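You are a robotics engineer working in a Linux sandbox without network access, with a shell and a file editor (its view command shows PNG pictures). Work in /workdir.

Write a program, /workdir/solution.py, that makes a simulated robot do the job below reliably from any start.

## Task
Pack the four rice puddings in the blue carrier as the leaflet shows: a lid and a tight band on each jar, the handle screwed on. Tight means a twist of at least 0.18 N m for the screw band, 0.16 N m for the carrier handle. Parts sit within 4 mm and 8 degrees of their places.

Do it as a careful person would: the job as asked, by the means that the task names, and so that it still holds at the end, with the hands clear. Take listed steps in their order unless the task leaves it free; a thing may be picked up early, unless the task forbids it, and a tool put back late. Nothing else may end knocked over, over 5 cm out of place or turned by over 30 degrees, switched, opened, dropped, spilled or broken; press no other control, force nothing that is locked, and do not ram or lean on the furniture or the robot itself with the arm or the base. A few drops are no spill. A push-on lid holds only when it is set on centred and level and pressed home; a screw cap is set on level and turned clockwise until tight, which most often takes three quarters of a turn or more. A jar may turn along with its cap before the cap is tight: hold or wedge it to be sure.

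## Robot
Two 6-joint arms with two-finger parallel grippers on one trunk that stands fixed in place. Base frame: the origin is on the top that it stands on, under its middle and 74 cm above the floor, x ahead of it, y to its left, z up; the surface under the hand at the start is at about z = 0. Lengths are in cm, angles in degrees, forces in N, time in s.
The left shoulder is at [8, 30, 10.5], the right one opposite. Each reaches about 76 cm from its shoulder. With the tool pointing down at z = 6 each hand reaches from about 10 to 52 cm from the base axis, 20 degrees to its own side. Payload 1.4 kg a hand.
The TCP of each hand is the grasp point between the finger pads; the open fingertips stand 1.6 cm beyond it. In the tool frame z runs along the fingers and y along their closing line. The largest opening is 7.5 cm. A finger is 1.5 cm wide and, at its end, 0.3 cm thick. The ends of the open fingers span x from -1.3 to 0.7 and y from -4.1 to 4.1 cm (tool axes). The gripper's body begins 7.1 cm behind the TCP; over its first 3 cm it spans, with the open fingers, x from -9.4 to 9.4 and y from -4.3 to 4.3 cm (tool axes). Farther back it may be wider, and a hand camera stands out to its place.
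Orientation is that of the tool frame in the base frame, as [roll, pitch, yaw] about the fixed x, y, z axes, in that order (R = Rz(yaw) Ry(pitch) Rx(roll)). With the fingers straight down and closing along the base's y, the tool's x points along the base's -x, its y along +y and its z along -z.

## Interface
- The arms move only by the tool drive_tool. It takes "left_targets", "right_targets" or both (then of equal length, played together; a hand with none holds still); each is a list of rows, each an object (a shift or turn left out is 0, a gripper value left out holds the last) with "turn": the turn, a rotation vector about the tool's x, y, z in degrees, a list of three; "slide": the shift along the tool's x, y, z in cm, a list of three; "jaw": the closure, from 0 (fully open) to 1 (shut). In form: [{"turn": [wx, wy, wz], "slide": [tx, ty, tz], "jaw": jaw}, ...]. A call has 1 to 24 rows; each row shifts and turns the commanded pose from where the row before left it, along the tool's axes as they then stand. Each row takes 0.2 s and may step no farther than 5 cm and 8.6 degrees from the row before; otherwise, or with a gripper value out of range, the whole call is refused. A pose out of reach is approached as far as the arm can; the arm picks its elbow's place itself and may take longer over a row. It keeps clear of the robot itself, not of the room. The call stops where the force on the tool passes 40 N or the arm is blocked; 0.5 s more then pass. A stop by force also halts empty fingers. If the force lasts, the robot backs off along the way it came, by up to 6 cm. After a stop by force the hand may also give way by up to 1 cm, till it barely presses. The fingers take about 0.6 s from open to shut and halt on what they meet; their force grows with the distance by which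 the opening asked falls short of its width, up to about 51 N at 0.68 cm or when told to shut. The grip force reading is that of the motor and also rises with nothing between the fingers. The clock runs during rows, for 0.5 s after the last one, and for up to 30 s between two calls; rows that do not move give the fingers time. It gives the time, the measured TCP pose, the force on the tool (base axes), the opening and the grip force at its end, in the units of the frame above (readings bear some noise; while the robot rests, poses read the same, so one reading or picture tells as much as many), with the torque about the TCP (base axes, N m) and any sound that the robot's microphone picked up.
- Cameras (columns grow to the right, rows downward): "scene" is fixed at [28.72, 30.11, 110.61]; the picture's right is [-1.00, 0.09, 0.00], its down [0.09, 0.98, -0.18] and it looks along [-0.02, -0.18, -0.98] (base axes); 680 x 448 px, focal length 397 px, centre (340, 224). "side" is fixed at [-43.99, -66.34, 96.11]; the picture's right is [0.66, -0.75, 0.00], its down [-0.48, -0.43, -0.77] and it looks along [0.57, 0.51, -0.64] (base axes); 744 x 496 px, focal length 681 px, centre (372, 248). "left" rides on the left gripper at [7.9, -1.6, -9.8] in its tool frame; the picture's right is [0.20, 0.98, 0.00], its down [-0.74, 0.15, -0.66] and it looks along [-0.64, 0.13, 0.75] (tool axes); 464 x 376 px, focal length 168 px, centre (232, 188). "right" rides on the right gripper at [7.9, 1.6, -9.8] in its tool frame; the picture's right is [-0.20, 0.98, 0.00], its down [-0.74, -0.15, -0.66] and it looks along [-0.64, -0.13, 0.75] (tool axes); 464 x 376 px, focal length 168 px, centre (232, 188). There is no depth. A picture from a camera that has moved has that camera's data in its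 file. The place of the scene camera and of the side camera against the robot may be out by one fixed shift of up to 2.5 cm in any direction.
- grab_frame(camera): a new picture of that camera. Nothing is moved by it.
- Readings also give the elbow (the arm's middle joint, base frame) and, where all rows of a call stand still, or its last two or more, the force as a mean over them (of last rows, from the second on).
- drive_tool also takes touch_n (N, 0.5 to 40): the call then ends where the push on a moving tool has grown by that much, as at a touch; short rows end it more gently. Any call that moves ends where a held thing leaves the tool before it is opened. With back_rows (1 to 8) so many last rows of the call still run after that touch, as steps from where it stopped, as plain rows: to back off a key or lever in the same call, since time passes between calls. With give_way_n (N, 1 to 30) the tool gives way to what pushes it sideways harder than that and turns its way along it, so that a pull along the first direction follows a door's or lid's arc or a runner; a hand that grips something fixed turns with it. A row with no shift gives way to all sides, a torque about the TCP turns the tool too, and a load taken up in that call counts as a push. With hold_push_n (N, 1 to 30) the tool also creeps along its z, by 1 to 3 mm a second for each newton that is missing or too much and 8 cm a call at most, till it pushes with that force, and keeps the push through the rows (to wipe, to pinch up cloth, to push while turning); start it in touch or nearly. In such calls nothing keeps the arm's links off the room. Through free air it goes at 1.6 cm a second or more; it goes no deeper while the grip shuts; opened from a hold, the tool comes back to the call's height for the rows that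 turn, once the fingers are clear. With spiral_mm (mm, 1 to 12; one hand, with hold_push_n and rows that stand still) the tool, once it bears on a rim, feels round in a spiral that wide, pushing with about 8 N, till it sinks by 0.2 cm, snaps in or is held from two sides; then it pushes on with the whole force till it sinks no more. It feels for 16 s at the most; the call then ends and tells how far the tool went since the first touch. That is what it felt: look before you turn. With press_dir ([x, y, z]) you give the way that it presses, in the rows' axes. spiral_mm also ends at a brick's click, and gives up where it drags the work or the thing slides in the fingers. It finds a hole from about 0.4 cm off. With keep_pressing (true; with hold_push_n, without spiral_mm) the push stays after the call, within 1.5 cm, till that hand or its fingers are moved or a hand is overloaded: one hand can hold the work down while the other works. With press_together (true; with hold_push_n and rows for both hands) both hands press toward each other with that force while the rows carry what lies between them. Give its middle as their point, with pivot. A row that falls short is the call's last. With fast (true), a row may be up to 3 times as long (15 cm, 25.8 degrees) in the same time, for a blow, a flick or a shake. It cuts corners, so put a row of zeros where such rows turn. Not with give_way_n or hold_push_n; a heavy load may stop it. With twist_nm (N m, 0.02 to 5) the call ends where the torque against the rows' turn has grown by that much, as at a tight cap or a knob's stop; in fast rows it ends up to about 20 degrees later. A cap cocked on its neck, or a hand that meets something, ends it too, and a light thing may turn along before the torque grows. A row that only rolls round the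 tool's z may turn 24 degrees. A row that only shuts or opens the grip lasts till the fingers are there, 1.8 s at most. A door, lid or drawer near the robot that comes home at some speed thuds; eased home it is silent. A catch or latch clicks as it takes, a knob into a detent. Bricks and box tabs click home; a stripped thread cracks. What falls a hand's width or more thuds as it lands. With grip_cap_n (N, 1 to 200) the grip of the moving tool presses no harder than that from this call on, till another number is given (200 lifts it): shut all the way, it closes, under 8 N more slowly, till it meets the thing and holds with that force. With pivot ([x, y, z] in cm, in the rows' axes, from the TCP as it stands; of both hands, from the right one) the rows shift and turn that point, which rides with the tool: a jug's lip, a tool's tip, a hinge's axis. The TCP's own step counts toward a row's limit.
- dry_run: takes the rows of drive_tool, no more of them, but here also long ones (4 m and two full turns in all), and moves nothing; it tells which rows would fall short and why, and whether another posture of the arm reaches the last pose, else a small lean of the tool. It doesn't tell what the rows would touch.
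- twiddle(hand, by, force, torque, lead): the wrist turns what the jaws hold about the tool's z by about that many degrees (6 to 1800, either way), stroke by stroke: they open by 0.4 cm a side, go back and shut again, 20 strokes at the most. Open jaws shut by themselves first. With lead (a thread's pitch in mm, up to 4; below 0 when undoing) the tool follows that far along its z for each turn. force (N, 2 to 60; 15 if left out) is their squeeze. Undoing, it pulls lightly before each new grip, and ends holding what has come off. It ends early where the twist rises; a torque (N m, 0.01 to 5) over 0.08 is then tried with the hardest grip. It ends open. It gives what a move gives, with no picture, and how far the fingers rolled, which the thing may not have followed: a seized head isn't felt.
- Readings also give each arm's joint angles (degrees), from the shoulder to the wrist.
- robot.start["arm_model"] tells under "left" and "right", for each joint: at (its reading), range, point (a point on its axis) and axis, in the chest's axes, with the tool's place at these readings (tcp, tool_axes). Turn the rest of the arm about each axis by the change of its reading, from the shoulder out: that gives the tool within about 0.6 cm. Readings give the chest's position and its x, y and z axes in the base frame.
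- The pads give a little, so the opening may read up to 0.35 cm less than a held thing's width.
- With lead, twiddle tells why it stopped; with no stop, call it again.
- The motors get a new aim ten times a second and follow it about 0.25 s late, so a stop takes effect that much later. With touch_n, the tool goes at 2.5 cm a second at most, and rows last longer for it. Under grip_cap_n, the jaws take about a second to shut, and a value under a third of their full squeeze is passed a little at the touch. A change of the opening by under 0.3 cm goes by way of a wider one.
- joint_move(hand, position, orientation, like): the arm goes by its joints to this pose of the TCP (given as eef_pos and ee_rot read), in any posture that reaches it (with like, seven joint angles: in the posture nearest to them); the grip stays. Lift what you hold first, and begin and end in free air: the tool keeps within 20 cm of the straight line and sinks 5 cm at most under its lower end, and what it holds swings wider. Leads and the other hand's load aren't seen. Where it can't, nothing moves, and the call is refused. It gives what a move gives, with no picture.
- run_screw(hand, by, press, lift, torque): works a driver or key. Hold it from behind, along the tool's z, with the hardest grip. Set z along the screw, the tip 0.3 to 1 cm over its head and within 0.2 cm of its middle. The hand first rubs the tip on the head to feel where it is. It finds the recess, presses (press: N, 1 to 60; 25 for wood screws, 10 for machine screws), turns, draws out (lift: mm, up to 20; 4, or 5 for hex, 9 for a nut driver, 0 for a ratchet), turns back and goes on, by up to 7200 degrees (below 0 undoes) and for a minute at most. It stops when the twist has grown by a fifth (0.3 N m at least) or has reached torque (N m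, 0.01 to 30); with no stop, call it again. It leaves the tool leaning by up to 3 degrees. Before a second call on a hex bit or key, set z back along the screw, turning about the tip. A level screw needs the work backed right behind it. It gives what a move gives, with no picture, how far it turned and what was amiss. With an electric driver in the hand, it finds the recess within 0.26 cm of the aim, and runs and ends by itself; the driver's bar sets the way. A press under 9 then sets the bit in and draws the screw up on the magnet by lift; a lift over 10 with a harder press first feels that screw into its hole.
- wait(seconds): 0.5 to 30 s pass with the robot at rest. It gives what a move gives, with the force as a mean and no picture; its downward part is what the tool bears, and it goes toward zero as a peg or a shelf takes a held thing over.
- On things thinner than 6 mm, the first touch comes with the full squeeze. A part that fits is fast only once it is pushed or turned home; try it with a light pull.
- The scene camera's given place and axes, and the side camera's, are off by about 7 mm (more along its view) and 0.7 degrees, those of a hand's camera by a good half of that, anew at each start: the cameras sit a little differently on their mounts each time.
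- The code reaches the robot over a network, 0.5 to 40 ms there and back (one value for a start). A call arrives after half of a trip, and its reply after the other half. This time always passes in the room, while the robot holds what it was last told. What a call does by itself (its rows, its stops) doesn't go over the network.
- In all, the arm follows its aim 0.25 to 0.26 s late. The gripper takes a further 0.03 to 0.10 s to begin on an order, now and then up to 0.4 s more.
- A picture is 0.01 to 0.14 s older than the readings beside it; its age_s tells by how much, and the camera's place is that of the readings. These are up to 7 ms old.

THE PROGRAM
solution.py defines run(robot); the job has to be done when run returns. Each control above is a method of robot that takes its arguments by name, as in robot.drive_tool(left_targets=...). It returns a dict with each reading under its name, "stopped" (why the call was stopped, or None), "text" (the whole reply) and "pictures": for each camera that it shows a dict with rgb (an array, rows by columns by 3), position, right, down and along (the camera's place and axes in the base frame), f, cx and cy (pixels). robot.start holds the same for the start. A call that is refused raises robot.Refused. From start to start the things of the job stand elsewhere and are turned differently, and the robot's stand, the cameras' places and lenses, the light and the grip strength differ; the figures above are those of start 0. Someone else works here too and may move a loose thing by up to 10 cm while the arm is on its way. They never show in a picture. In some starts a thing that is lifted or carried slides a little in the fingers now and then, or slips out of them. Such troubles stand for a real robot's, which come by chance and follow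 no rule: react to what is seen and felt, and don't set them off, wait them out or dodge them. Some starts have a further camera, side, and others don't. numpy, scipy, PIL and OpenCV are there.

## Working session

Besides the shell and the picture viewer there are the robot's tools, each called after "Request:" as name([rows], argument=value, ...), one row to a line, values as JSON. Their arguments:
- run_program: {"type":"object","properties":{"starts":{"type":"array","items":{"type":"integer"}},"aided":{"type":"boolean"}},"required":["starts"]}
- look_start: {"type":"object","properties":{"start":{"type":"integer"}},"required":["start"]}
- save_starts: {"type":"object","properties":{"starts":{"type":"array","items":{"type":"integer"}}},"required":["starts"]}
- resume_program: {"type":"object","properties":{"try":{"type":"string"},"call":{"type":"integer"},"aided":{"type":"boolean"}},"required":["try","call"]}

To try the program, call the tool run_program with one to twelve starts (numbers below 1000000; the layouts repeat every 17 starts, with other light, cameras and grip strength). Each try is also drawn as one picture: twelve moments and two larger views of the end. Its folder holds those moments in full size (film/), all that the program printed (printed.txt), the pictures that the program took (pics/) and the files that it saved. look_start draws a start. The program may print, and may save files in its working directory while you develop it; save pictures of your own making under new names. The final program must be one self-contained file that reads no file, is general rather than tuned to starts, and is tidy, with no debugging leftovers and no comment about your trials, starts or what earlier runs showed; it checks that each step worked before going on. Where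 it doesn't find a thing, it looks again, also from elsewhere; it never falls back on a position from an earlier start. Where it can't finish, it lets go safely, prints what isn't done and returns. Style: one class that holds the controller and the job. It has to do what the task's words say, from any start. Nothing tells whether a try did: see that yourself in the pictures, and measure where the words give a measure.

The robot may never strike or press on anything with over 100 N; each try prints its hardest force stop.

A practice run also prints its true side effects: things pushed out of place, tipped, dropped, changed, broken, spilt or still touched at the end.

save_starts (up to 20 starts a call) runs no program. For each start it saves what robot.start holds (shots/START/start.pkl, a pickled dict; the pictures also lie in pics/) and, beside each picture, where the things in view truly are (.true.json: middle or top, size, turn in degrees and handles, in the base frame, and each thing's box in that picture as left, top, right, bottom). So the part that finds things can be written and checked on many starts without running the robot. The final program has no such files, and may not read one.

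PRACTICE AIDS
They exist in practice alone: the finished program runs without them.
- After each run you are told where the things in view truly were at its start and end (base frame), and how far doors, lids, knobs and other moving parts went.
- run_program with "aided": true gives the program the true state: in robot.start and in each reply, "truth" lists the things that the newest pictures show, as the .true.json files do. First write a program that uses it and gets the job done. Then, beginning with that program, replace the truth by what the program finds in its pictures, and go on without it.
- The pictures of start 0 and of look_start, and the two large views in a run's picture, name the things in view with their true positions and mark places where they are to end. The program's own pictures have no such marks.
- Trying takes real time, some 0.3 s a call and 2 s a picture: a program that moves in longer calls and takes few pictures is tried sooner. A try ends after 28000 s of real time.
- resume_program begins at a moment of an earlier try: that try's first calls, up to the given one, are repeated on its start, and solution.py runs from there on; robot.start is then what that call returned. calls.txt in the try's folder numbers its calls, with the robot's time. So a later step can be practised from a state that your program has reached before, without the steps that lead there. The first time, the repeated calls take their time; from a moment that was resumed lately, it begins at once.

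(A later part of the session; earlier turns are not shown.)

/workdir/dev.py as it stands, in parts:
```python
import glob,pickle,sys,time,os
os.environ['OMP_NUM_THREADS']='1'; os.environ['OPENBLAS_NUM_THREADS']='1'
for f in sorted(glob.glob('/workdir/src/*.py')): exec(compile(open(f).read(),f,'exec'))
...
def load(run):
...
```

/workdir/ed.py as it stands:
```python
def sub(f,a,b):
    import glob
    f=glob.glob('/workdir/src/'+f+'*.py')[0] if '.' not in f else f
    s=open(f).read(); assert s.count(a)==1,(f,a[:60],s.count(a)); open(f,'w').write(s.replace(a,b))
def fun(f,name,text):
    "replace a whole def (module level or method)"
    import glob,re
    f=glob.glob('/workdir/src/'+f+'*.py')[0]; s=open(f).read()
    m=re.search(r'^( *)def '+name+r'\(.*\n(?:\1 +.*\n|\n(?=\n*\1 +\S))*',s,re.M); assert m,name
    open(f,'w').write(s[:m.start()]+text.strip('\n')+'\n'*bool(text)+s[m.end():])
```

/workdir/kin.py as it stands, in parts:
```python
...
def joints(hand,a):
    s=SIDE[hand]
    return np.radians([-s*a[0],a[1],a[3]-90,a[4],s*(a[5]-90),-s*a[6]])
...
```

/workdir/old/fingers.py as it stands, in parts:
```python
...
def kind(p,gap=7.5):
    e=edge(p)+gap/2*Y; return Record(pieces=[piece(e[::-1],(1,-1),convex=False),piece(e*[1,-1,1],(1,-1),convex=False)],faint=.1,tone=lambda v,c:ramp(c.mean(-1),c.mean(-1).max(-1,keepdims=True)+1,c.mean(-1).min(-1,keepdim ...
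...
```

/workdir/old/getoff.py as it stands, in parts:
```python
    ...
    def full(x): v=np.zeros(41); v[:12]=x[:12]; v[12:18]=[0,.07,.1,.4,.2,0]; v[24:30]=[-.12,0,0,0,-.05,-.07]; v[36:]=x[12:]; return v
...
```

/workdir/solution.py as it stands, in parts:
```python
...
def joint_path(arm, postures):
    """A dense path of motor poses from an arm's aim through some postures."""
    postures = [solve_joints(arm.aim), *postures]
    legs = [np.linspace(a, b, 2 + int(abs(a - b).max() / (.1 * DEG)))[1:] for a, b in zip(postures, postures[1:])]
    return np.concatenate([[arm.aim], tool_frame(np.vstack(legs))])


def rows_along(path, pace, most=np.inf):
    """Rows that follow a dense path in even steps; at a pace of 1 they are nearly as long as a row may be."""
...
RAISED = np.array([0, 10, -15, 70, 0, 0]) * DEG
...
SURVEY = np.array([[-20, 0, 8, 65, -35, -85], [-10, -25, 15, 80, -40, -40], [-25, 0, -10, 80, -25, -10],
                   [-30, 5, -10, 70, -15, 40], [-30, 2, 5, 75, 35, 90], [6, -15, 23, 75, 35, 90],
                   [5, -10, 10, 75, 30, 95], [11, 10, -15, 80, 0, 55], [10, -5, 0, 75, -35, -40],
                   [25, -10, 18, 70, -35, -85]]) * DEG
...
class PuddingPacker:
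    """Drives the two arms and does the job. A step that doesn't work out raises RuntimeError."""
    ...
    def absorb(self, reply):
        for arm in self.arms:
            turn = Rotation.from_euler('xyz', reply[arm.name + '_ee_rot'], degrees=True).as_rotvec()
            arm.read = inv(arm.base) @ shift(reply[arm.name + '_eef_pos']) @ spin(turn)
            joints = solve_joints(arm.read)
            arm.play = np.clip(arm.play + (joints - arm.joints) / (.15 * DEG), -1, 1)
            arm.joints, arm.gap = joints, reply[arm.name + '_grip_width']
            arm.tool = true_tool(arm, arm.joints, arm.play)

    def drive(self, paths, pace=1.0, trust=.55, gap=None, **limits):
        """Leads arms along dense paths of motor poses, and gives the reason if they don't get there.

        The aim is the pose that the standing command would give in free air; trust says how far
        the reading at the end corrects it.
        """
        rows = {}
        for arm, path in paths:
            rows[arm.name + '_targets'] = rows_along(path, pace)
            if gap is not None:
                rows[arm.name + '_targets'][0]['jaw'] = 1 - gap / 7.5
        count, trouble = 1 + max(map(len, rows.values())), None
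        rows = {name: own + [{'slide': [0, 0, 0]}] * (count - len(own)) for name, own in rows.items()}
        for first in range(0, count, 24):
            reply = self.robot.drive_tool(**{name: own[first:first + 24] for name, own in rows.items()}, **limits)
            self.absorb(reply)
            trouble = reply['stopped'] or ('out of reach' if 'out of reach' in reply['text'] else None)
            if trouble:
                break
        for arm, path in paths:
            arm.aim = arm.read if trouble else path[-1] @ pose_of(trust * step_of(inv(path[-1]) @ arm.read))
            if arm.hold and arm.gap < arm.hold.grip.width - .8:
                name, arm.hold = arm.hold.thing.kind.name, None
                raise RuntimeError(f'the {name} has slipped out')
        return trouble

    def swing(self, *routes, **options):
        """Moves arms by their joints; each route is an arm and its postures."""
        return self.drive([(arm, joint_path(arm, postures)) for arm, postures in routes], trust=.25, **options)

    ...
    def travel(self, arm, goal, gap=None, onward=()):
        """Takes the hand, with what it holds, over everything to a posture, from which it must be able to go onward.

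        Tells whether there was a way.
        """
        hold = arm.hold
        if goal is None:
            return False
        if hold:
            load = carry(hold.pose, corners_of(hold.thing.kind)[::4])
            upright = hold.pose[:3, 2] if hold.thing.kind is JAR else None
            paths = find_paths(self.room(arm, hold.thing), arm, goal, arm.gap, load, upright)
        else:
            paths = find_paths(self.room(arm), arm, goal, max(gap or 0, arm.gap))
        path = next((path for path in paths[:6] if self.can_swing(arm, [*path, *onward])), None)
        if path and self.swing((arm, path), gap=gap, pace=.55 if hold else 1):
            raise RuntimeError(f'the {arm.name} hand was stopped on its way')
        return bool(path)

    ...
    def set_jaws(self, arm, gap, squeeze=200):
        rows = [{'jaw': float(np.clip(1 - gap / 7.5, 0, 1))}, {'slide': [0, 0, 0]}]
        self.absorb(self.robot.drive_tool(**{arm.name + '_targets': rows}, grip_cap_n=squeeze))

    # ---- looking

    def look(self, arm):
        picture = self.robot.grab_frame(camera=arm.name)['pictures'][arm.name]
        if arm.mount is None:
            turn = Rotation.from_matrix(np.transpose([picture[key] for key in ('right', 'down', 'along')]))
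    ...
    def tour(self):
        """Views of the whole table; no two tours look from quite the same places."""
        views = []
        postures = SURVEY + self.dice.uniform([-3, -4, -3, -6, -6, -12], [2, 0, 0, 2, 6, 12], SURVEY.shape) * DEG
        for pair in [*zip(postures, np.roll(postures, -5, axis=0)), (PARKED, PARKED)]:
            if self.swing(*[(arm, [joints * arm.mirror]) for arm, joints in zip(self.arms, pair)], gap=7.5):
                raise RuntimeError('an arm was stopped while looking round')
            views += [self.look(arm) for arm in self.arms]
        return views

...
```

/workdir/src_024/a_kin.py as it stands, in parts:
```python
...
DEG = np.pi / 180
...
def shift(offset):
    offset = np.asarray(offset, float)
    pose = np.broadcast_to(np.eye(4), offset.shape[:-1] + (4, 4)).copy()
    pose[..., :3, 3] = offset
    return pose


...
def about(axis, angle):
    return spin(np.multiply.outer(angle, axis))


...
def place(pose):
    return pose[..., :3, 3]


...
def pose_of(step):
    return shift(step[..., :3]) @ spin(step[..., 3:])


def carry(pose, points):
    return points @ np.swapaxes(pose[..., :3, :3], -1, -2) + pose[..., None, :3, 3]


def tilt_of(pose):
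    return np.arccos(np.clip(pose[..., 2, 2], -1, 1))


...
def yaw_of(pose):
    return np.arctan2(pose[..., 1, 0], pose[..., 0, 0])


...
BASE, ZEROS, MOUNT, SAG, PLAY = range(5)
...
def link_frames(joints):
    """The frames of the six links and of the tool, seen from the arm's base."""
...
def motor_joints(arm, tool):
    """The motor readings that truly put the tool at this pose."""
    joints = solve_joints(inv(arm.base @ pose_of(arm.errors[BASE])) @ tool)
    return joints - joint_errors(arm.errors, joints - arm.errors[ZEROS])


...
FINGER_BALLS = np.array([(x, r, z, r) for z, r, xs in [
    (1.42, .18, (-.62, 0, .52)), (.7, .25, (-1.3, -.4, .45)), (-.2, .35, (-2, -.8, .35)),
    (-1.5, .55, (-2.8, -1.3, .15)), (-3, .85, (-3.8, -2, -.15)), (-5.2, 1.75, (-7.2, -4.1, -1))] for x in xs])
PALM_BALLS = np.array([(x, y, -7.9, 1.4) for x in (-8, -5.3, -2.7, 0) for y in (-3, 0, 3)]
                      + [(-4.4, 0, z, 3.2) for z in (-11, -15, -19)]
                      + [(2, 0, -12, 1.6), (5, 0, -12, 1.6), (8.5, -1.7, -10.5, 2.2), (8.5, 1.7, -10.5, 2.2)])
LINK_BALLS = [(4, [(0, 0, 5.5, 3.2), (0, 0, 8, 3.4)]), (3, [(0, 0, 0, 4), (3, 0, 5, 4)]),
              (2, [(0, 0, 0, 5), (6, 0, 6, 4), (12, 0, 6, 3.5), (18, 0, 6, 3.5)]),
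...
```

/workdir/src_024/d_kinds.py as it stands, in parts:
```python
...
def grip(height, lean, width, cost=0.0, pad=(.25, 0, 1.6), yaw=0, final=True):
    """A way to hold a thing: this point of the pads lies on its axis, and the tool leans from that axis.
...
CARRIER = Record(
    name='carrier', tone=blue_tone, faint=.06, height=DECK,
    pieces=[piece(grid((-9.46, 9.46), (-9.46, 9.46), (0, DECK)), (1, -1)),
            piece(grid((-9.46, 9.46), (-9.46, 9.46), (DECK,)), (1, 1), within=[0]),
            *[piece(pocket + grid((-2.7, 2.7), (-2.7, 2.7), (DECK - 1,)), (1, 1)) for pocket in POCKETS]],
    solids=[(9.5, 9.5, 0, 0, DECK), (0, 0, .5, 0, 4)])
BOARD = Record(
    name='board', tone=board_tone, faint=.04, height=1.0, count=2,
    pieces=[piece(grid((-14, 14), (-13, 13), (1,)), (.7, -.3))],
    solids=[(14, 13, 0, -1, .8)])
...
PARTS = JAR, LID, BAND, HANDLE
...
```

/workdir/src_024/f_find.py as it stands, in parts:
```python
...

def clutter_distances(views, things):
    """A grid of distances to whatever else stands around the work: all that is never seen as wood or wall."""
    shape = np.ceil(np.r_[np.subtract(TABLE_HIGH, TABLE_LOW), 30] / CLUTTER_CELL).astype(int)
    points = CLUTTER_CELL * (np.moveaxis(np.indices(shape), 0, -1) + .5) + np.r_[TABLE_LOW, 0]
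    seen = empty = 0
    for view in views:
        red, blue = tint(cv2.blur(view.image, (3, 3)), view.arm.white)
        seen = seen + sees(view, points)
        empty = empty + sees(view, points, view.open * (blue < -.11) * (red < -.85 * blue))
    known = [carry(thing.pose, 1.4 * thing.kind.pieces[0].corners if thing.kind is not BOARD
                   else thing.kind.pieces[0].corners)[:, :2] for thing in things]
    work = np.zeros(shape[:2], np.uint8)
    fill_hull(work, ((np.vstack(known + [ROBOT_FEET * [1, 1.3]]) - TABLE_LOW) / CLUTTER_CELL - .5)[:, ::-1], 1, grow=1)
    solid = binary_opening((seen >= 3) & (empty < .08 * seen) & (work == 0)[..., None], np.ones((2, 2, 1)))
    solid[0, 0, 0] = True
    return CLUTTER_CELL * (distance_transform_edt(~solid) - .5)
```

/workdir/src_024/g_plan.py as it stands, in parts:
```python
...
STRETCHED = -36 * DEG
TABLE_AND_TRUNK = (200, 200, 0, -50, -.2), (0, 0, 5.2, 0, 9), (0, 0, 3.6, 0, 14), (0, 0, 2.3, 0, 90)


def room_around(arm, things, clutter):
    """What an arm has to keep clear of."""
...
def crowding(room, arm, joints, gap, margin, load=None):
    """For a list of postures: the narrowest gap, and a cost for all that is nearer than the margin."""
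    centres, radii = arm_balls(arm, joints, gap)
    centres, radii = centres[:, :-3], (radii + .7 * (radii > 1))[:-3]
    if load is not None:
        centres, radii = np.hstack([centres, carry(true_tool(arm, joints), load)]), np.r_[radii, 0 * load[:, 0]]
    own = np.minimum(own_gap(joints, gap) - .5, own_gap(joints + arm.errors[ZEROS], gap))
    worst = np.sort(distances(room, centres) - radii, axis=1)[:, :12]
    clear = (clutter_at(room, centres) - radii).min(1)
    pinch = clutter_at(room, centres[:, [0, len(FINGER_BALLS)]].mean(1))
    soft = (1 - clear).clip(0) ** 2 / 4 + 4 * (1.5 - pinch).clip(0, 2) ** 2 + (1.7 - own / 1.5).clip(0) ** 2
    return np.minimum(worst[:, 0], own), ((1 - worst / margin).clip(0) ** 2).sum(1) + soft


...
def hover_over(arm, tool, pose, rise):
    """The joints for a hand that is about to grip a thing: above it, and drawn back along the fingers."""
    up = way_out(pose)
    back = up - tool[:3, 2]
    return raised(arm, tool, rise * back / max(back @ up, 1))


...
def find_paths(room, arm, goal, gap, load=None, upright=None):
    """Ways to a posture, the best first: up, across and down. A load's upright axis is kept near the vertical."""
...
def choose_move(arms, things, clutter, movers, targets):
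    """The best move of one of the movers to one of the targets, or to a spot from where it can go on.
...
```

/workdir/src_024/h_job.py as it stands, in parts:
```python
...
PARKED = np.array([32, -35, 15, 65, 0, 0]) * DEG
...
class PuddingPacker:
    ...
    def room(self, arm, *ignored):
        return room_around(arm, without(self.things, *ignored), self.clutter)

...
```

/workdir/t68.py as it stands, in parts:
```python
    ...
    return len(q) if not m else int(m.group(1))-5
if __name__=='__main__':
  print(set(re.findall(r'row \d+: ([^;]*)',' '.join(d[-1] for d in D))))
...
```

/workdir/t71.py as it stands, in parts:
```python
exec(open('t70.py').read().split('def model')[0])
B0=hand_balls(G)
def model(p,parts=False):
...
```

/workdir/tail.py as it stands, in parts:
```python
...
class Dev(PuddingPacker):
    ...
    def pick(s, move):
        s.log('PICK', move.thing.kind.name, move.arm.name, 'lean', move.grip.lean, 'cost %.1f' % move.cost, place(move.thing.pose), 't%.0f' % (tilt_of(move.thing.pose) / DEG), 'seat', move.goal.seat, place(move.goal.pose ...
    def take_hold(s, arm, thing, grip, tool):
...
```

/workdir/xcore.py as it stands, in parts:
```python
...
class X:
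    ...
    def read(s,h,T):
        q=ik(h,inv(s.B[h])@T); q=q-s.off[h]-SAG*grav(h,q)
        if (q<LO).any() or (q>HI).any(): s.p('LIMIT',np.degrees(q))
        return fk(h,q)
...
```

```bash
cd /workdir && cat > t72.py <<'E'
from dev import *
out=[]
for d in sorted(glob.glob('runs/0*')):
    run=os.path.basename(d)
    if run<'014' or not os.path.exists(d+'/clutter.npy'): continue
    f=open(d+'/views.pkl','rb'); tc=None
    while True:
        v=pickle.load(f); tc=tc or next((t for t in v['truth'] or [] if t['name']=='jar carrier'),None)
        if v['by']=='pick': break
    C=v['things'][0][1]; G=shift(place(C))@about(Z,((yaw_of(C)/DEG-tc['yaw']+45)%90-45)*DEG)@shift([-tc['centre'][0],-tc['centre'][1],0])
    out.append(dict(run=run,layout=int(run.split('start')[1])%17,G=G,things=v['things'],cal=pickle.load(open(d+'/cal.pkl','rb')),clutter=np.load(d+'/clutter.npy').astype(np.float32)))
pickle.dump(out,open('scenes.pkl','wb'))
seen=set()
for s in out:
    if s['layout'] in seen: continue
    seen.add(s['layout']); o=[]
    for k,p,_ in s['things']:
        c=place(inv(s['G'])@p); r=min(norm(c[:2]-[6,y]) for y in (30,-30))
        if r<16 and k!='board': o.append('%s(%.1f,%.1f r%.1f t%.0f)'%(k,*c[:2],r,tilt_of(p)/DEG))
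    print(s['layout'],*o)
U={s['run'].split('start')[1]:s for s in out}
for i,y in ((0,30),(1,-30)):
    print(np.percentile([np.r_[place(inv(s['G'])@shift([6,y,10.5])@pose_of(s['cal'][i]['errors'][BASE])),s['cal'][i]['errors'][ZEROS][3:]/DEG] for s in U.values()],[0,10,50,90,100],axis=0))
print(len(U))
E
python t72.py
```

```text
0 band(16.4,-20.2 r14.3 t0)
10 lid(18.4,-25.0 r13.4 t0)
11 jar(19.4,37.1 r15.2 t12) band(15.6,-21.8 r12.6 t0)
15 jar(16.6,23.3 r12.5 t0) band(19.0,-22.3 r15.1 t0)
2 handle(16.6,-18.7 r15.5 t0)
4 jar(19.9,27.0 r14.2 t0)
6
7
8 jar(15.2,32.8 r9.6 t13)
9 band(15.7,-21.9 r12.6 t0)
1 jar(18.9,21.5 r15.5 t12) jar(20.7,32.6 r14.9 t15)
3 handle(15.7,-24.8 r11.0 t88)
5 jar(17.9,29.5 r11.9 t15)
12
13 lid(17.5,-31.0 r11.5 t2)
14 lid(16.7,-34.8 r11.7 t2)
16 lid(17.7,-22.4 r13.9 t0)
[[ 3.96 29.48 10.03 -5.3  -3.4  -7.02]
 [ 5.83 29.64 10.13 -1.08 -1.11 -3.21]
 [ 6.41 29.92 10.34  0.91  0.54  0.36]
 [ 7.34 30.34 10.51  2.71  1.69  2.35]
 [ 7.77 30.74 10.73  4.05  3.09  2.78]]
[[  3.92 -30.71  10.06  -4.64  -1.45  -4.08]
 [  4.72 -30.44  10.26  -3.26  -0.87  -3.28]
 [  6.79 -29.95  10.47   1.38   0.51  -0.66]
 [  7.72 -29.76  10.75   4.17   1.85   4.3 ]
 [  8.55 -29.54  10.8    5.39   2.67   5.79]]
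48
```

```bash
cd /workdir && cat > t73.py <<'E'
import sys,glob,os,pickle,time
os.environ['OMP_NUM_THREADS']='1'; os.environ['OPENBLAS_NUM_THREADS']='1'
for f in sorted(glob.glob(f'/workdir/{sys.argv[1]}/*.py')): exec(compile(open(f).read(),f,'exec'))
np.set_printoptions(precision=1,suppress=True,linewidth=220)
KIND={k.name:k for k in (*PARTS,BOARD,CARRIER)}
S=pickle.load(open('scenes.pkl','rb')); U=list({s['run'].split('start')[1]:s for s in S}.values())
def sdf(p,l,w,b,t):
    x,y,z=np.moveaxis(p,-1,0); d=np.stack([abs(x)-l,abs(y)-w,np.maximum(b-z,z-t)],-1)
    return norm(d.clip(0),axis=-1)+d.max(-1).clip(None,0)
def oracle(arm,q,gap):
    F=link_frames(q*arm.mirror*[-1,1,1,1,-1,-1]); b=hand_balls(gap).copy(); b[-4:]=[(2,.5,-12,1),(5,1,-12,1),(8,2,-10.6,1.8),(9.4,2,-13.5,2)]; c=carry(F[:,6],b[:,:3])
    return (np.array([sdf(c,3.1,7.8,-20,-5.5),sdf(carry(inv(F[:,0]),c),3.7,2.7,-5,4.5),sdf(carry(inv(F[:,1]),c),2.8,1.5,-2.9,26)])-b[:,3]).min()
def scene(layout,c):
    s=[s for s in S if s['layout']==layout][-1]; H=c['G']@inv(s['G'])
    A=[Record(name=h,base=shift([6,30*k,10.5]),mirror=np.array([k,1,1,1,k,k]),failures=[],**e) for (h,k),e in zip((('left',1),('right',-1)),c['cal'])]
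    for a,b in(A,A[::-1]): a.other=b; a.joints=a.parked=PARKED*a.mirror
    T=[Record(kind=KIND[k],pose=H@p,seat=None,stray=False) for k,p,_ in s['things']]
    return A,T,s['clutter']
def trial(layout,kind,c,limit,say=False):
    A,T,cl=scene(layout,c); th=min([t for t in T if t.kind is kind],key=lambda t:min(norm((place(t.pose)-place(a.base))[:2]) for a in A))
    free=0
    for k in PARTS[:[p.name for p in PARTS].index(kind.name)+1]:
        for i,t in enumerate([t for t in T if t.kind is k and t is not th]): t.seat=k.count-1-i; t.pose=T[0].pose@shift(k.seats[t.seat])
    for n in range(1,26):
        m=choose_move(A,T,cl,[th],{0:T[0].pose@shift(kind.seats[0])})
        if not m: return 'X'
        a=m.arm; pl=th.pose@about(Z,m.yaw)@m.grip.pose; h=hover_over(a,pl,th.pose,kind.rise); best=-9
        for p in find_paths(room_around(a,T,cl),a,h,m.grip.opening)[:6] if h is not None else []:
            P=[a.joints,*p,motor_joints(a,pl)]; best=max(best,oracle(a,np.vstack([np.linspace(x,y,8) for x,y in zip(P,P[1:])]),m.grip.opening))
        if say: print(n,a.name,m.grip.lean,'cost %.1f'%m.cost,m.goal.seat,motor_joints(a,pl)/DEG,'best %.2f end %.2f'%(best,oracle(a,motor_joints(a,pl)[None],m.grip.opening)),h is not None and '%.2f'%oracle(a,h[None],m.grip.opening))
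        if best>limit: return '%d%s'%(n,'r'*(m.goal.seat is None))
        a.failures.append(pl)
    return 'F'
if __name__=='__main__':
    limit=float(sys.argv[2])
    for case in sys.argv[3:]:
        l,k=case.split(':'); t=time.time(); print(case,*[trial(int(l),KIND[k],c,limit) for c in U],'%.0fs'%(time.time()-t),flush=True)
E
python - <<'E'
from ed import *
sub('a','''                      + [(-4.4, 0, z, 3.2) for z in (-11, -15, -19)]
                      + [(2, 0, -12, 1.6), (5, 0, -12, 1.6), (8.5, -1.7, -10.5, 2.2), (8.5, 1.7, -10.5, 2.2)])
''','''                      + [(-4.4, 0, z, 3.2) for z in (-11, -15, -19)])
LEFT_CAMERA = (2, -.5, -12, 1), (5, -1, -12, 1), (8, -2, -10.6, 1.8), (9.4, -2, -13.5, 2)
EITHER_CAMERA = (2, 0, -12, 1.6), (5, 0, -12, 1.6), (8.5, -1.7, -10.5, 2.2), (8.5, 1.7, -10.5, 2.2)
''')
fun('a','hand_balls','''
def hand_balls(gap, camera=EITHER_CAMERA):
    sides = np.repeat([.5, -.5, 0], [len(FINGER_BALLS), len(FINGER_BALLS), len(PALM_BALLS) + len(camera)])
    shut = np.vstack([FINGER_BALLS, FINGER_BALLS * [1, -1, 1, 1], PALM_BALLS, camera])
    return shut + np.multiply.outer(gap, np.outer(sides, [0, 1, 0, 0]))
''')
sub('g','''(0, 0, 2.3, 0, 90)
''','''(0, 0, 2.3, 0, 90)
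OWN_SOLIDS = (3.1, 7.8, 0, -11, -5.5), (3.7, 2.7, 0, -5, 4.5), (2.8, 1.5, 0, -2.9, 26)
''')
fun('g','distances','''
def solid_gap(points, solid):
    """How far points, given in a solid's frame, lie outside it."""
    length, width, radius, bottom, top = solid
    x, y, z = abs(points[..., 0]) - length, abs(points[..., 1]) - width, points[..., 2]
    side = np.sqrt(x.clip(0) ** 2 + y.clip(0) ** 2) + np.maximum(x, y).clip(None, 0) - radius
    level = np.maximum(bottom - z, z - top)
    return np.sqrt(side.clip(0) ** 2 + level.clip(0) ** 2) + np.maximum(side, level).clip(None, 0)


def distances(room, points):
    """How far each point lies from the nearest solid."""
    flat = points.reshape(-1, 3).astype(np.float32)
    nearest = np.full(len(flat), 12, np.float32)
    for pose, solid in zip(room.poses, room.sizes):
        nearest = np.minimum(nearest, solid_gap((flat - place(pose)) @ pose[:3, :3], solid))
    return nearest.reshape(points.shape[:-1])
''')
fun('g','own_gap','''
def own_gap(arm, joints, gap):
    """How near the hand comes to its own arm's foot, shoulder and upper link."""
    frames, balls = link_frames(joints * arm.mirror), hand_balls(gap, LEFT_CAMERA)
    centres = carry(frames[..., 6, :, :], balls[..., :3])
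    local = [centres] + [carry(inv(frames[..., link, :, :]), centres) for link in (0, 1)]
    return (np.min([*map(solid_gap, local, OWN_SOLIDS)], 0) - balls[..., 3]).min(-1)
''')
sub('g','own = np.minimum(own_gap(joints, gap) - .5, own_gap(joints + arm.errors[ZEROS], gap))','own = np.minimum(own_gap(arm, joints, gap), own_gap(arm, joints + arm.errors[ZEROS], gap) + .2)')
E
(timeout 560 python t73.py src_024 .6 14:lid 13:lid > o1.txt 2>&1 &) ; timeout 560 python t73.py src .6 14:lid 13:lid 11:band 8:jar 3:handle 5:jar > o2.txt 2>&1; cat o1.txt o2.txt
```

```text
14:lid 1 1 1 1 1 1 1 1 1 1 1 1 1 1 1 1 1 1 1 1 1 1 1 1 1 1 1 1 1 1 1 1 1 1 1 1 1 1 1 1 1 1 1 1 1 1 1 1 22s
13:lid 3r 1 1 2 1 1 1 1 2 1 3r 1 1 1 1 1 1 1 1 1 1 1 1 1 2 1 1 3r 1 1 1 1 1 1 1 2 1 1 1 1 1 1 1 1 1 1 1 1 30s
14:lid 1 1 1 1 1 1 1 1 1 1 1 1 1 1 1 1 1 1 1 1 1 1 1 1 1 1 1 1 1 1 1 1 1 1 1 1 1 1 1 1 1 1 1 1 1 1 1 1 24s
13:lid 1 1 1 1 1 1 1 1 1 1 1 1 1 1 1 1 1 1 1 1 1 1 1 1 1 1 1 1 1 1 1 1 1 1 1 1 1 1 1 1 1 1 1 1 1 1 1 1 23s
11:band 1 1 1 1 1 1 1 1 1 1 1 1 1 1 1 1 1 1 1 1 1 1 1 1 1 1 1 1 1 1 1 1 1 1 1 1 1 1 1 1 1 1 1 1 1 1 1 1 23s
```

```bash
cd /workdir && pkill -f t73.py; awk '$1>=150 && $1<=266 {printf "%s:%s:%s ", $1,$2,substr($4,1,3)}' runs/024_start65/calls.txt; echo; ls runs/024_start65/pics | grep png | tr '\n' ' ' | cut -c1-3000 | tail -c 1900; echo; awk '$1>=340 && $1<=402' runs/022_start14/log.txt | head -22 | cut -c1-200;  awk '$1>=490 && $1<=523' runs/016_start31/log.txt | grep -v " dry " | head -22 | cut -c1-200
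```

```text
150:203.3:dri 151:204.7:dri 152:204.8:dry 153:210.1:dri 154:211.3:dri 155:211.3:gra 156:213.3:dri 157:214.5:dri 158:215.4:dri 159:216.4:dri 160:217.3:dri 161:218.5:dri 162:219.8:dri 163:221.0:dri 164:222.7:dri 165:222.8:gra 166:223.4:dry 167:227.5:dri 168:227.6:dry 169:230.5:dri 170:230.6:gra 171:230.6:dry 172:232.8:dri 173:234.9:dri 174:236.2:dri 175:236.3:dry 176:238.6:dri 177:238.7:gra 178:241.6:dri 179:242.5:dri 180:244.3:dri 181:244.3:gra 182:245.6:dri 183:246.9:dri 184:246.9:gra 185:247.5:dry 186:249.4:dri 187:249.5:gra 188:249.5:dry 189:251.7:dri 190:253.8:dri 191:255.2:dri 192:255.3:dry 193:258.4:dri 194:258.5:gra 195:259.8:dri 196:260.9:dri 197:262.7:dri 198:262.7:gra 199:263.9:dri 200:265.3:dri 201:265.3:gra 202:265.8:dry 203:267.6:dri 204:267.6:gra 205:267.6:dry 206:270.0:dri 207:270.9:dri 208:273.3:dri 209:274.6:dri 210:276.2:dri 211:276.2:dry 212:279.8:dri 213:283.5:dri 214:283.6:gra 215:283.6:gra 216:285.6:dri 217:285.6:gra 218:285.6:gra 219:288.0:dri 220:288.1:gra 221:288.1:gra 222:291.2:dri 223:291.3:gra 224:291.3:gra 225:294.1:dri 226:294.1:gra 227:294.2:gra 228:296.1:dri 229:296.1:gra 230:296.2:gra 231:298.1:dri 232:298.2:gra 233:298.2:gra 234:300.6:dri 235:300.6:gra 236:300.7:gra 237:303.8:dri 238:303.9:gra 239:303.9:gra 240:306.7:dri 241:306.7:gra 242:306.7:gra 243:311.5:dri 244:311.5:gra 245:311.6:gra 246:326.2:dry 247:330.0:dri 248:330.0:gra 249:330.1:dry 250:332.3:dri 251:333.2:dri 252:335.5:dri 253:336.8:dri 254:337.0:dry 255:340.8:dri 256:340.8:gra 257:342.2:dri 258:343.1:dri 259:345.4:dri 260:345.4:gra 261:346.6:dri 262:348.2:dri 263:348.2:gra 264:348.7:dry 265:352.5:dri 266:352.5:dry 
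000_left.png 000_right.png 000_scene.png 000_side.png 004_left.png 005_right.png 007_left.png 008_right.png 010_left.png 011_right.png 014_left.png 015_right.png 017_left.png 018_right.png 021_left.png 022_right.png 024_left.png 025_right.png 027_left.png 028_right.png 031_left.png 032_right.png 034_left.png 035_right.png 038_left.png 039_right.png 040_left.png 042_left.png 045_left.png 047_left.png 049_left.png 052_left.png 054_left.png 056_left.png 059_left.png 061_left.png 063_left.png 067_left.png 068_right.png 071_right.png 073_right.png 076_right.png 078_right.png 080_right.png 083_right.png 085_right.png 088_right.png 090_right.png 092_right.png 095_right.png 099_left.png 107_left.png 117_left.png 120_left.png 130_left.png 142_left.png 145_left.png 154_left.png 165_left.png 169_left.png 180_left.png 191_left.png 196_right.png 204_right.png 208_right.png 211_right.png 215_right.png 222_right.png 227_right.png 230_right.png 233_right.png 244_left.png 245_right.png 247_left.png 248_right.png 250_left.png 251_right.png 254_left.png 255_right.png 257_left.png 258_right.png 260_left.png 261_right.png 263_left.png 264_right.png 266_left.png 267_right.png 269_left.png 270_right.png 273_left.png 274_right.png 276_left.png 277_right.png 281_left.png 289_left.png 294_left.png 297_left.png 526_right.png 534_right.png 538_right.png 543_right.png 547_right.png 566_right.png 570_right.png 578_right.png 587_right.png 591_right.png 595_right.png 614_right.png 617_right.png 624_right.png 631_right.png 635_right.png 639_right.png 657_right.png 661_right.png 669_right.png 677_right.png 681_right.png 688_right.png 692_right.png 696_right.png 749_right.png 

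 340 #240   measure lid 0.78 n85 [ 0.09 -0.03  0.06] tilt 0.0 TRUE d[ 0.01  0.03 -0.06] z8.1 tilt 0 yaw -61.0
 340 #240 PICK lid right lean 26 cost 0.3 [ 26.29 -22.34   0.79] t22 seat 3 [39.08 -2.56  7.  ] t0 [ 34. -12.  45.  43.  -7. -25.]
 343 #243   measure lid 0.86 n85 [0.05 0.06 0.  ] tilt 22.5 TRUE d[-0.02 -0.02 -0.1 ] z1.7 tilt 23 yaw -145.0
 347 #246   grip 1.29 16.5 [0.02 0.05 0.04]
 352 #250   hold 0.86 n57 [-0.04  0.02 -0.06] [ 0.3 -0.1 -0. ] gap 1.29 tilt 0.2 TRUE d[-0.15 -0.04  0.08] z10.5 tilt 1 yaw -158.0
 352 #250   carrier 0.64 n637 [ 0.04  0.02 -0.01] 0.3 [([35.5, -7.0, 2.0], -90.0)]
 352 #250 DROP cocked lid
 355 #253   hold 0.88 n57 [-0.03  0.02 -0.06] [ 0.2 -0.2  0. ] gap 1.29 tilt 0.5 TRUE d[-0.11  0.05  0.1 ] z8.7 tilt 0 yaw -158.0
 358 #256   measure lid 0.81 n94 [0.3  0.05 0.53] tilt 10.5 TRUE d[ 0.06  0.08 -0.11] z8.5 tilt 13 yaw -159.0
 358 #256   NOT SEATED lid 3
 358 #256 SETBACK RuntimeError('the lid does not sit right')
 393 #292   carrier 0.68 n4223 [-0.02  0.03  0.03] -0.5 [([35.5, -7.0, 2.0], -90.0)]
 393 #292   measure lid 0.83 n408 [0.06 0.04 0.16] tilt 0.1 TRUE d[ 0.04 -0.04 -0.16] z8.1 tilt 0 yaw -61.0
 393 #292   measure lid 0.82 n375 [0.4  0.12 0.58] tilt 10.6 TRUE d[-0.03 -0.01 -0.17] z8.5 tilt 13 yaw -159.0
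 393 #292   NOT SEATED lid 3
 393 #292   measure jar 0.71 n821 [-0.04  0.03  0.04] tilt 0.3 TRUE d[ 0.04 -0.11 -0.04] z4.3 tilt 0 yaw -180.0
 393 #292   measure jar 0.56 n1046 [0.01 0.   0.04] tilt 0.1 TRUE d[-0.12  0.   -0.04] z4.3 tilt 0 yaw -180.0
 393 #292   measure jar 0.71 n1075 [-0.05  0.01  0.  ] tilt 0.4 TRUE d[-0.06  0.01 -0.  ] z4.3 tilt 0 yaw -90.0
 393 #292 STOCK bo(34,22 t0 0.95) bo(34,-36 t0 0.82) ha(52,-33 t0 0.80) li(16,-35 t0 0.88) li(49,-6 t0 0.86) li(40,-2 t13 0.82) ba(25,-47 t0 0.85) ba(38,-43 t0 0.81) ba(18,-8 t0 0.78) ba(48,-43 t0 0.7
 393 #292 PICK lid right lean 18 cost 0.0 [39.56 -2.42  7.6 ] t13 seat 0 [ 29.95 -11.77   7.  ] t0 [42. 14.  5. 37. -6.  6.]
 490 #522   stroke right None 185 total 294 z 8.94 M [0.0, 0.01, 0.03] F [-1.9, -1.0, -0.7] 5.13
 500 #527   grip 5.09 31.4 [-0.06  0.17  0.05]
 507 #529   stroke right stopped in r 170 total 464 z 8.86 M [-0.11, 0.09, -0.01] F [1.9, 2.8, 1.4] 5.07
 515 #532   grip 5.22 26.2 [-0.02  0.06  0.01]
 516 #533   stroke right stopped in r 6 total 470 z 8.76 M [-0.01, 0.03, 0.02] F [-1.5, 0.0, 0.7] 5.25
 518 #536   carrier 0.71 n724 [-0.05  0.01 -0.01] -0.2 [([35.5, -7.0, 2.0], -90.0)]
 518 #536   measure band 0.76 n157 [ 0.04 -0.02 -0.1 ] tilt 0.8 TRUE d[-0.14  0.01  0.  ] z7.4 tilt 0 yaw -89.0
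 518 #536 PICK band right lean 18 cost 0.3 [ 25.   -46.81   1.02] t0 seat 0 [ 29.93 -11.79   6.7 ] t0 [-42.  -8.  43.  34.   3.  -8.]
```

```bash
cd /workdir && cat > exp8.py <<'E'


def run(robot):
    j=PuddingPacker(robot); a=j.arms[1]; b=j.arms[0]
    j.swing(*[(arm, [np.r_[arm.joints[0], RAISED[1:]]]) for arm in j.arms]); j.swing((b,[b.parked]))
    j.swing((a,[np.array([-20,-15,20,70,0,0])*DEG]))
    for now in (7.5,3.5):
      j.set_jaws(a,now)
      for q in ([-47,-32,59,58,3,45],[-7,-36,59,59,0,-50]):
        for ask in (None,7.5,3.5):
            rows=rows_along(joint_path(a,[np.array(q)*DEG]),.5,most=24)
            if ask: rows[0]['jaw']=1-ask/7.5
            print(now,ask,robot.dry_run(right_targets=rows)['text'][:110])
E
cat src/*.py exp8.py > solution.py
```

```text
(no output)
```

Request:
run_program(starts=[65], aided=true)

```text
start 65: the program ran to its end; ended at 9 s after 17 calls; force stops 0; side effects: none; picture: runs/027_start65/film.png
truly, at the start (base frame, cm): jar carrier middle [35.5, -7.0, 2.0], turned -90.0 degrees; pudding jar middle [33.7, 37.6, 3.8], turned -20.0 degrees; pudding jar lid middle [16.6, -34.8, 1.1], turned -115.0 degrees; pudding jar middle [51.9, 29.5, 3.8], turned -84.0 degrees; pudding jar lid middle [27.3, -21.7, 1.7], turned -145.0 degrees; pudding jar middle [27.6, 7.3, 3.9], turned -137.0 degrees; pudding jar lid middle [36.7, -21.1, 1.3], turned -77.0 degrees; pudding jar middle [25.8, 17.5, 4.3], turned 146.0 degrees; pudding jar lid middle [49.5, -5.5, 1.1], turned -97.0 degrees; screw band middle [49.2, -42.4, 1.8], turned -36.0 degrees; screw band middle [25.9, -46.6, 1.8], turned 11.0 degrees; screw band middle [19.3, -7.9, 0.8], turned -107.0 degrees; screw band middle [39.0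, -42.9, 1.8], turned 21.0 degrees; carrier handle middle [52.6, -32.6, 6.1], turned -146.0 degrees; pudding board middle [35.1, 21.9, 0.5], turned -94.0 degrees; napkin middle [34.5, -67.9, 2.1], its own corners [[37.2, -60.3, 0.1], [42.2, -68.4, 0.1], [32.9, -79.1, 0.1], [26.0, -72.7, 0.1]], 27% lying open
truly, at the end (base frame, cm): jar carrier middle [35.5, -7.0, 2.0], turned -90.0 degrees; pudding jar middle [33.7, 37.6, 3.8], turned -20.0 degrees; pudding jar lid middle [16.6, -34.8, 1.1], turned -115.0 degrees; pudding jar middle [51.9, 29.5, 3.8], turned -84.0 degrees; pudding jar lid middle [27.3, -21.7, 1.7], turned -145.0 degrees; pudding jar middle [27.6, 7.3, 3.9], turned -137.0 degrees; pudding jar lid middle [36.7, -21.1, 1.3], turned -77.0 degrees; pudding jar middle [25.8, 17.5, 4.3], turned 146.0 degrees; pudding jar lid middle [49.5, -5.5, 1.1], turned -97.0 degrees; screw band middle [49.2, -42.4, 1.8], turned -36.0 degrees; screw band middle [25.9, -46.6, 1.8], turned 11.0 degrees; screw band middle [19.3, -7.9, 0.8], turned -107.0 degrees; screw band middle [39.0, -42.9, 1.8], turned 21.0 degrees; carrier handle middle [52.6, -32.6, 6.1], turned -146.0 degrees; lid board middle [35.5, -36.0, 1.0], turned -90.0 degrees; pudding board middle [35.1, 21.9, 0.5], turned -94.0 degrees
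7.5 None right hand would fall short: row 19 (row 19: the arm would meet the robot's body; short by 0.8 cm and 4.0 degr
7.5 7.5 right hand would fall short: row 19 (row 19: the arm would meet the robot's body; short by 0.8 cm and 4.0 degr
7.5 3.5 right hand would fall short: row 19 (row 19: the arm would meet the robot's body; short by 0.8 cm and 4.0 degr
7.5 None right hand would fall short: row 16, 17 (row 16: the arm would meet the robot's body; short by 0.6 cm and 2.0 
7.5 7.5 right hand would fall short: row 16, 17 (row 16: the arm would meet the robot's body; short by 0.6 cm and 2.0 
7.5 3.5 right hand would fall short: row 16, 17 (row 16: the arm would meet the robot's body; short by 0.6 cm and 2.0 
3.5 None every row is in reach
3.5 7.5 every row is in reach
3.5 3.5 every row is in reach
3.5 None every row is in reach
3.5 7.5 every row is in reach
3.5 3.5 every row is in reach
```

```bash
cd /workdir && cp final_024.py solution.py
python - <<'E'
from ed import *
sub('h','def drive(self, paths, pace=1.0, trust=.55, gap=None, **limits):','def drive(self, paths, pace=1.0, trust=.55, **limits):')
sub('h','''        rows = {}
        for arm, path in paths:
            rows[arm.name + '_targets'] = rows_along(path, pace)
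            if gap is not None:
                rows[arm.name + '_targets'][0]['jaw'] = 1 - gap / 7.5
''','''        rows = {arm.name + '_targets': rows_along(path, pace) for arm, path in paths}
''')
sub('h','''        if goal is None:
            return False
        if hold:
''','''        if goal is None:
            return False
        if gap is not None:
            self.ready_jaws(arm, gap)
        if hold:
''')
sub('h','max(gap or 0, arm.gap))','arm.gap)')
sub('h','self.swing((arm, path), gap=gap, pace','self.swing((arm, path), pace')
sub('h','''grip_cap_n=squeeze))
''','''grip_cap_n=squeeze))

    def ready_jaws(self, arm, gap):
        """Sets empty jaws ahead of a move, as a dry run judges by the jaws as they stand."""
        if abs(arm.gap - gap) > .25:
            self.set_jaws(arm, gap)
''')
sub('h','''        views = []
        postures = SURVEY''','''        for arm in self.arms:
            self.ready_jaws(arm, 7.5)
        views = []
        postures = SURVEY''')
sub('h','zip(self.arms, pair)], gap=7.5):','zip(self.arms, pair)]):')
E
cat > t74.py <<'E'
import sys
exec(open('t73.py').read().split("if __name__")[0])
l,k=sys.argv[2].split(':')
for i in map(int,sys.argv[3:]):
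    t=time.time(); print(i,U[i]['cal'][0]['errors'][ZEROS]/DEG,trial(int(l),KIND[k],U[i],.6,True),'%.0fs'%(time.time()-t),flush=True)
E
(timeout 200 python t74.py src_024 8:jar 0 1 2 3 4 5 6 7 > o1.txt 2>&1 &) ; timeout 200 python t74.py src 8:jar 0 1 2 3 4 5 6 7 > o2.txt 2>&1; head -50 o1.txt; echo; head -50 o2.txt
```

```text
0 [ 0.4 -0.1  0.2  3.9  0.5 -0.4] X 0s
1 [ 0.7  0.8 -0.3 -0.1 -3.4 -2.8] X 0s
1 left -50 cost 16.6 None [20.  13.6 37.  77.2 -1.5  2.2] best 1.42 end 1.42 2.07
2 [-0.1  0.5  0.  -0.2  0.8  1.5] 1r 4s
1 left -50 cost 15.9 None [19.3 12.4 38.1 75.8  0.8  2. ] best 1.23 end 1.23 2.10
3 [ 0.3 -0.1  0.2  1.1 -1.6  2.3] 1r 5s
1 left -50 cost 17.0 None [19.2 12.9 37.9 75.9 -0.   6.2] best 1.22 end 1.22 2.09
4 [ 0.4 -0.4  0.   1.  -0.8 -2.1] 1r 4s
1 left -50 cost 17.4 None [19.9 13.7 36.7 78.4 -2.9  4.6] best 1.37 end 1.37 1.96
5 [-0.4 -0.4 -0.3 -0.8  1.7 -1.2] 1r 4s
6 [-0.   0.1 -0.3  1.8  0.6  0.8] X 0s
7 [-0.3 -0.1 -0.1  2.8  1.2 -3.2] X 0s

1 left -45 cost 13.1 None [21.5  4.9 41.9 71.9 -0.6  6.3] best 0.44 end 0.44 1.86
2 left -45 cost 17.1 None [21.5  4.9 41.9 71.9 -0.6  6.3] best 0.44 end 0.44 1.86
3 left -50 cost 21.0 None [21.1 10.3 40.  73.5 -0.3  5.9] best 0.84 end 0.84 2.05
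0 [ 0.4 -0.1  0.2  3.9  0.5 -0.4] 3r 15s
1 left -40 cost 12.3 None [17.5  2.2 42.2 73.7  1.1  5.1] best 0.25 end 0.25 1.46
2 left -40 cost 16.3 None [17.5  2.2 42.2 73.7  1.1  5.1] best 0.25 end 0.25 1.46
3 left -45 cost 20.3 None [17.3  7.6 40.1 75.5  1.2  5.1] best 0.70 end 0.70 1.65
1 [ 0.7  0.8 -0.3 -0.1 -3.4 -2.8] 3r 15s
1 left -40 cost 12.2 None [20.5  3.  41.3 73.5 -1.9  2.5] best 0.57 end 0.57 1.76
2 left -40 cost 16.2 None [20.5  3.  41.3 73.5 -1.9  2.5] best 0.57 end 0.57 1.76
3 left -40 cost 20.2 None [20.5  3.  41.3 73.5 -1.9  2.5] best 0.57 end 0.57 1.76
4 left -40 cost 24.2 None [20.5  3.  41.3 73.5 -1.9  2.5] best 0.57 end 0.57 1.76
5 left -40 cost 28.2 None [20.5  3.  41.3 73.5 -1.9  2.5] best 0.57 end 0.57 1.76
6 left -50 cost 31.8 None [20.  13.6 37.  77.2 -1.5  2.2] best 1.42 end 1.42 2.07
2 [-0.1  0.5  0.  -0.2  0.8  1.5] 6r 26s
1 left -40 cost 11.5 None [20.   1.7 42.3 72.3  0.4  2.3] best 0.37 end 0.37 1.72
2 left -40 cost 15.5 None [20.   1.7 42.3 72.3  0.4  2.3] best 0.37 end 0.37 1.72
3 left -40 cost 19.5 None [20.   1.7 42.3 72.3  0.4  2.3] best 0.37 end 0.37 1.72
4 left -40 cost 23.5 None [20.   1.7 42.3 72.3  0.4  2.3] best 0.37 end 0.37 1.72
5 left -50 cost 27.2 None [19.3 12.4 38.1 75.8  0.8  2. ] best 1.23 end 1.23 2.10
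3 [ 0.3 -0.1  0.2  1.1 -1.6  2.3] 5r 23s
1 left -40 cost 12.2 None [19.8  2.3 42.1 72.4 -0.4  6.5] best 0.36 end 0.36 1.71
2 left -40 cost 16.2 None [19.8  2.3 42.1 72.4 -0.4  6.5] best 0.36 end 0.36 1.71
3 left -40 cost 20.2 None [19.8  2.3 42.1 72.4 -0.4  6.5] best 0.36 end 0.36 1.71
4 left -40 cost 24.2 None [19.8  2.3 42.1 72.4 -0.4  6.5] best 0.36 end 0.36 1.71
5 left -50 cost 27.9 None [19.2 12.9 37.9 75.9 -0.   6.2] best 1.22 end 1.22 2.09
4 [ 0.4 -0.4  0.   1.  -0.8 -2.1] 5r 24s
1 left -40 cost 12.4 None [20.4  3.2 41.  74.6 -3.2  4.8] best 0.54 end 0.54 1.66
2 left -40 cost 16.4 None [20.4  3.2 41.  74.6 -3.2  4.8] best 0.54 end 0.54 1.66
3 left -40 cost 20.4 None [20.4  3.2 41.  74.6 -3.2  4.8] best 0.54 end 0.54 1.66
4 left -40 cost 24.4 None [20.4  3.2 41.  74.6 -3.2  4.8] best 0.54 end 0.54 1.66
5 left -40 cost 28.4 None [20.4  3.2 41.  74.6 -3.2  4.8] best 0.54 end 0.54 1.66
6 left -50 cost 32.1 None [19.9 13.7 36.7 78.4 -2.9  4.6] best 1.37 end 1.37 1.96
5 [-0.4 -0.4 -0.3 -0.8  1.7 -1.2] 6r 28s
1 left -45 cost 14.0 None [20.7  6.4 40.9 74.  -1.5  3.6] best 0.62 end 0.62 1.82
6 [-0.   0.1 -0.3  1.8  0.6  0.8] 1r 5s
1 left -50 cost 15.4 None [20.4 10.6 40.1 74.3 -2.2  6.8] best 0.75 end 0.75 1.89
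7 [-0.3 -0.1 -0.1  2.8  1.2 -3.2] 1r 4s
```

```bash
cd /workdir && python - <<'E'
import sys; sys.argv=['','src']
exec(open('t73.py').read().split("if __name__")[0])
for s in sorted(U,key=lambda s:s['layout']):
    if s['layout'] in (3,5,8,11,13,14): print(s['layout'],s['run'],*[np.r_[place(inv(s['G'])@shift([6,y,10.5])@pose_of(s['cal'][i]['errors'][BASE])),s['cal'][i]['errors'][ZEROS][3:]/DEG] for i,y in ((0,30),(1,-30))])
E
```

```text
3 015_start20 [ 6.4 29.9 10.4  0.9 -0.6  1.1] [  7.7 -30.2  10.5   3.5  -0.2   1.5]
3 018_start37 [ 6.4 29.8 10.2  1.  -0.6  1.4] [  7.8 -30.2  10.4   3.6  -0.3   1.5]
3 020_start54 [ 6.4 29.8 10.2  1.  -0.7  1.6] [  7.7 -30.2  10.4   3.5  -0.3   1.3]
3 022_start3 [ 6.4 30.  10.3  1.  -0.6  1.3] [  7.7 -30.2  10.5   3.4  -0.3   1.3]
5 015_start22 [ 6.2 29.8 10.4  0.3  0.2  1.3] [  6.5 -29.9  10.6   0.4   0.7  -3.6]
5 018_start39 [ 6.1 29.8 10.5  0.1  0.2  1.7] [  6.6 -29.8  10.5   0.6   0.7  -4.1]
5 023_start5 [ 6.2 29.8 10.6 -0.1  0.2  1.6] [  6.7 -29.8  10.5   0.7   0.7  -3.7]
8 023_start8 [ 5.9 29.5 10.5 -1.2  3.1  0.4] [  5.9 -30.1  10.3  -0.6  -1.4   2.9]
8 015_start25 [ 5.9 29.5 10.5 -1.   3.1  0.3] [  5.8 -30.1  10.3  -0.6  -1.4   3. ]
8 018_start42 [ 5.9 29.5 10.5 -1.2  3.1  0.4] [  6.  -30.1  10.5  -0.8  -1.4   3.4]
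11 023_start11 [ 6.1 29.8 10.4 -0.2  0.8  1.5] [  7.5 -30.4  10.3   3.2   0.8   5.8]
11 015_start28 [ 6.1 29.8 10.3 -0.1  0.8  1.3] [  7.4 -30.3  10.4   3.2   0.9   4.9]
11 020_start45 [ 6.2 29.8 10.3 -0.1  0.8  1.3] [  7.4 -30.4  10.4   3.3   0.9   5.2]
13 015_start30 [ 5.9 29.9 10.4 -0.8  0.9  0.6] [  6.7 -29.8  10.4   0.9   0.6  -1. ]
13 021_start13 [ 5.9 29.9 10.4 -0.8  0.8  0.7] [  6.8 -29.8  10.5   0.8   0.6  -0.8]
14 016_start31 [ 6.6 30.2 10.3  1.5 -0.5 -1.3] [  7.3 -29.8  10.3   3.    0.8  -2.4]
14 022_start14 [ 6.6 30.1 10.2  1.6 -0.6 -0.7] [  7.3 -29.8  10.2   3.1   0.8  -2.7]
```

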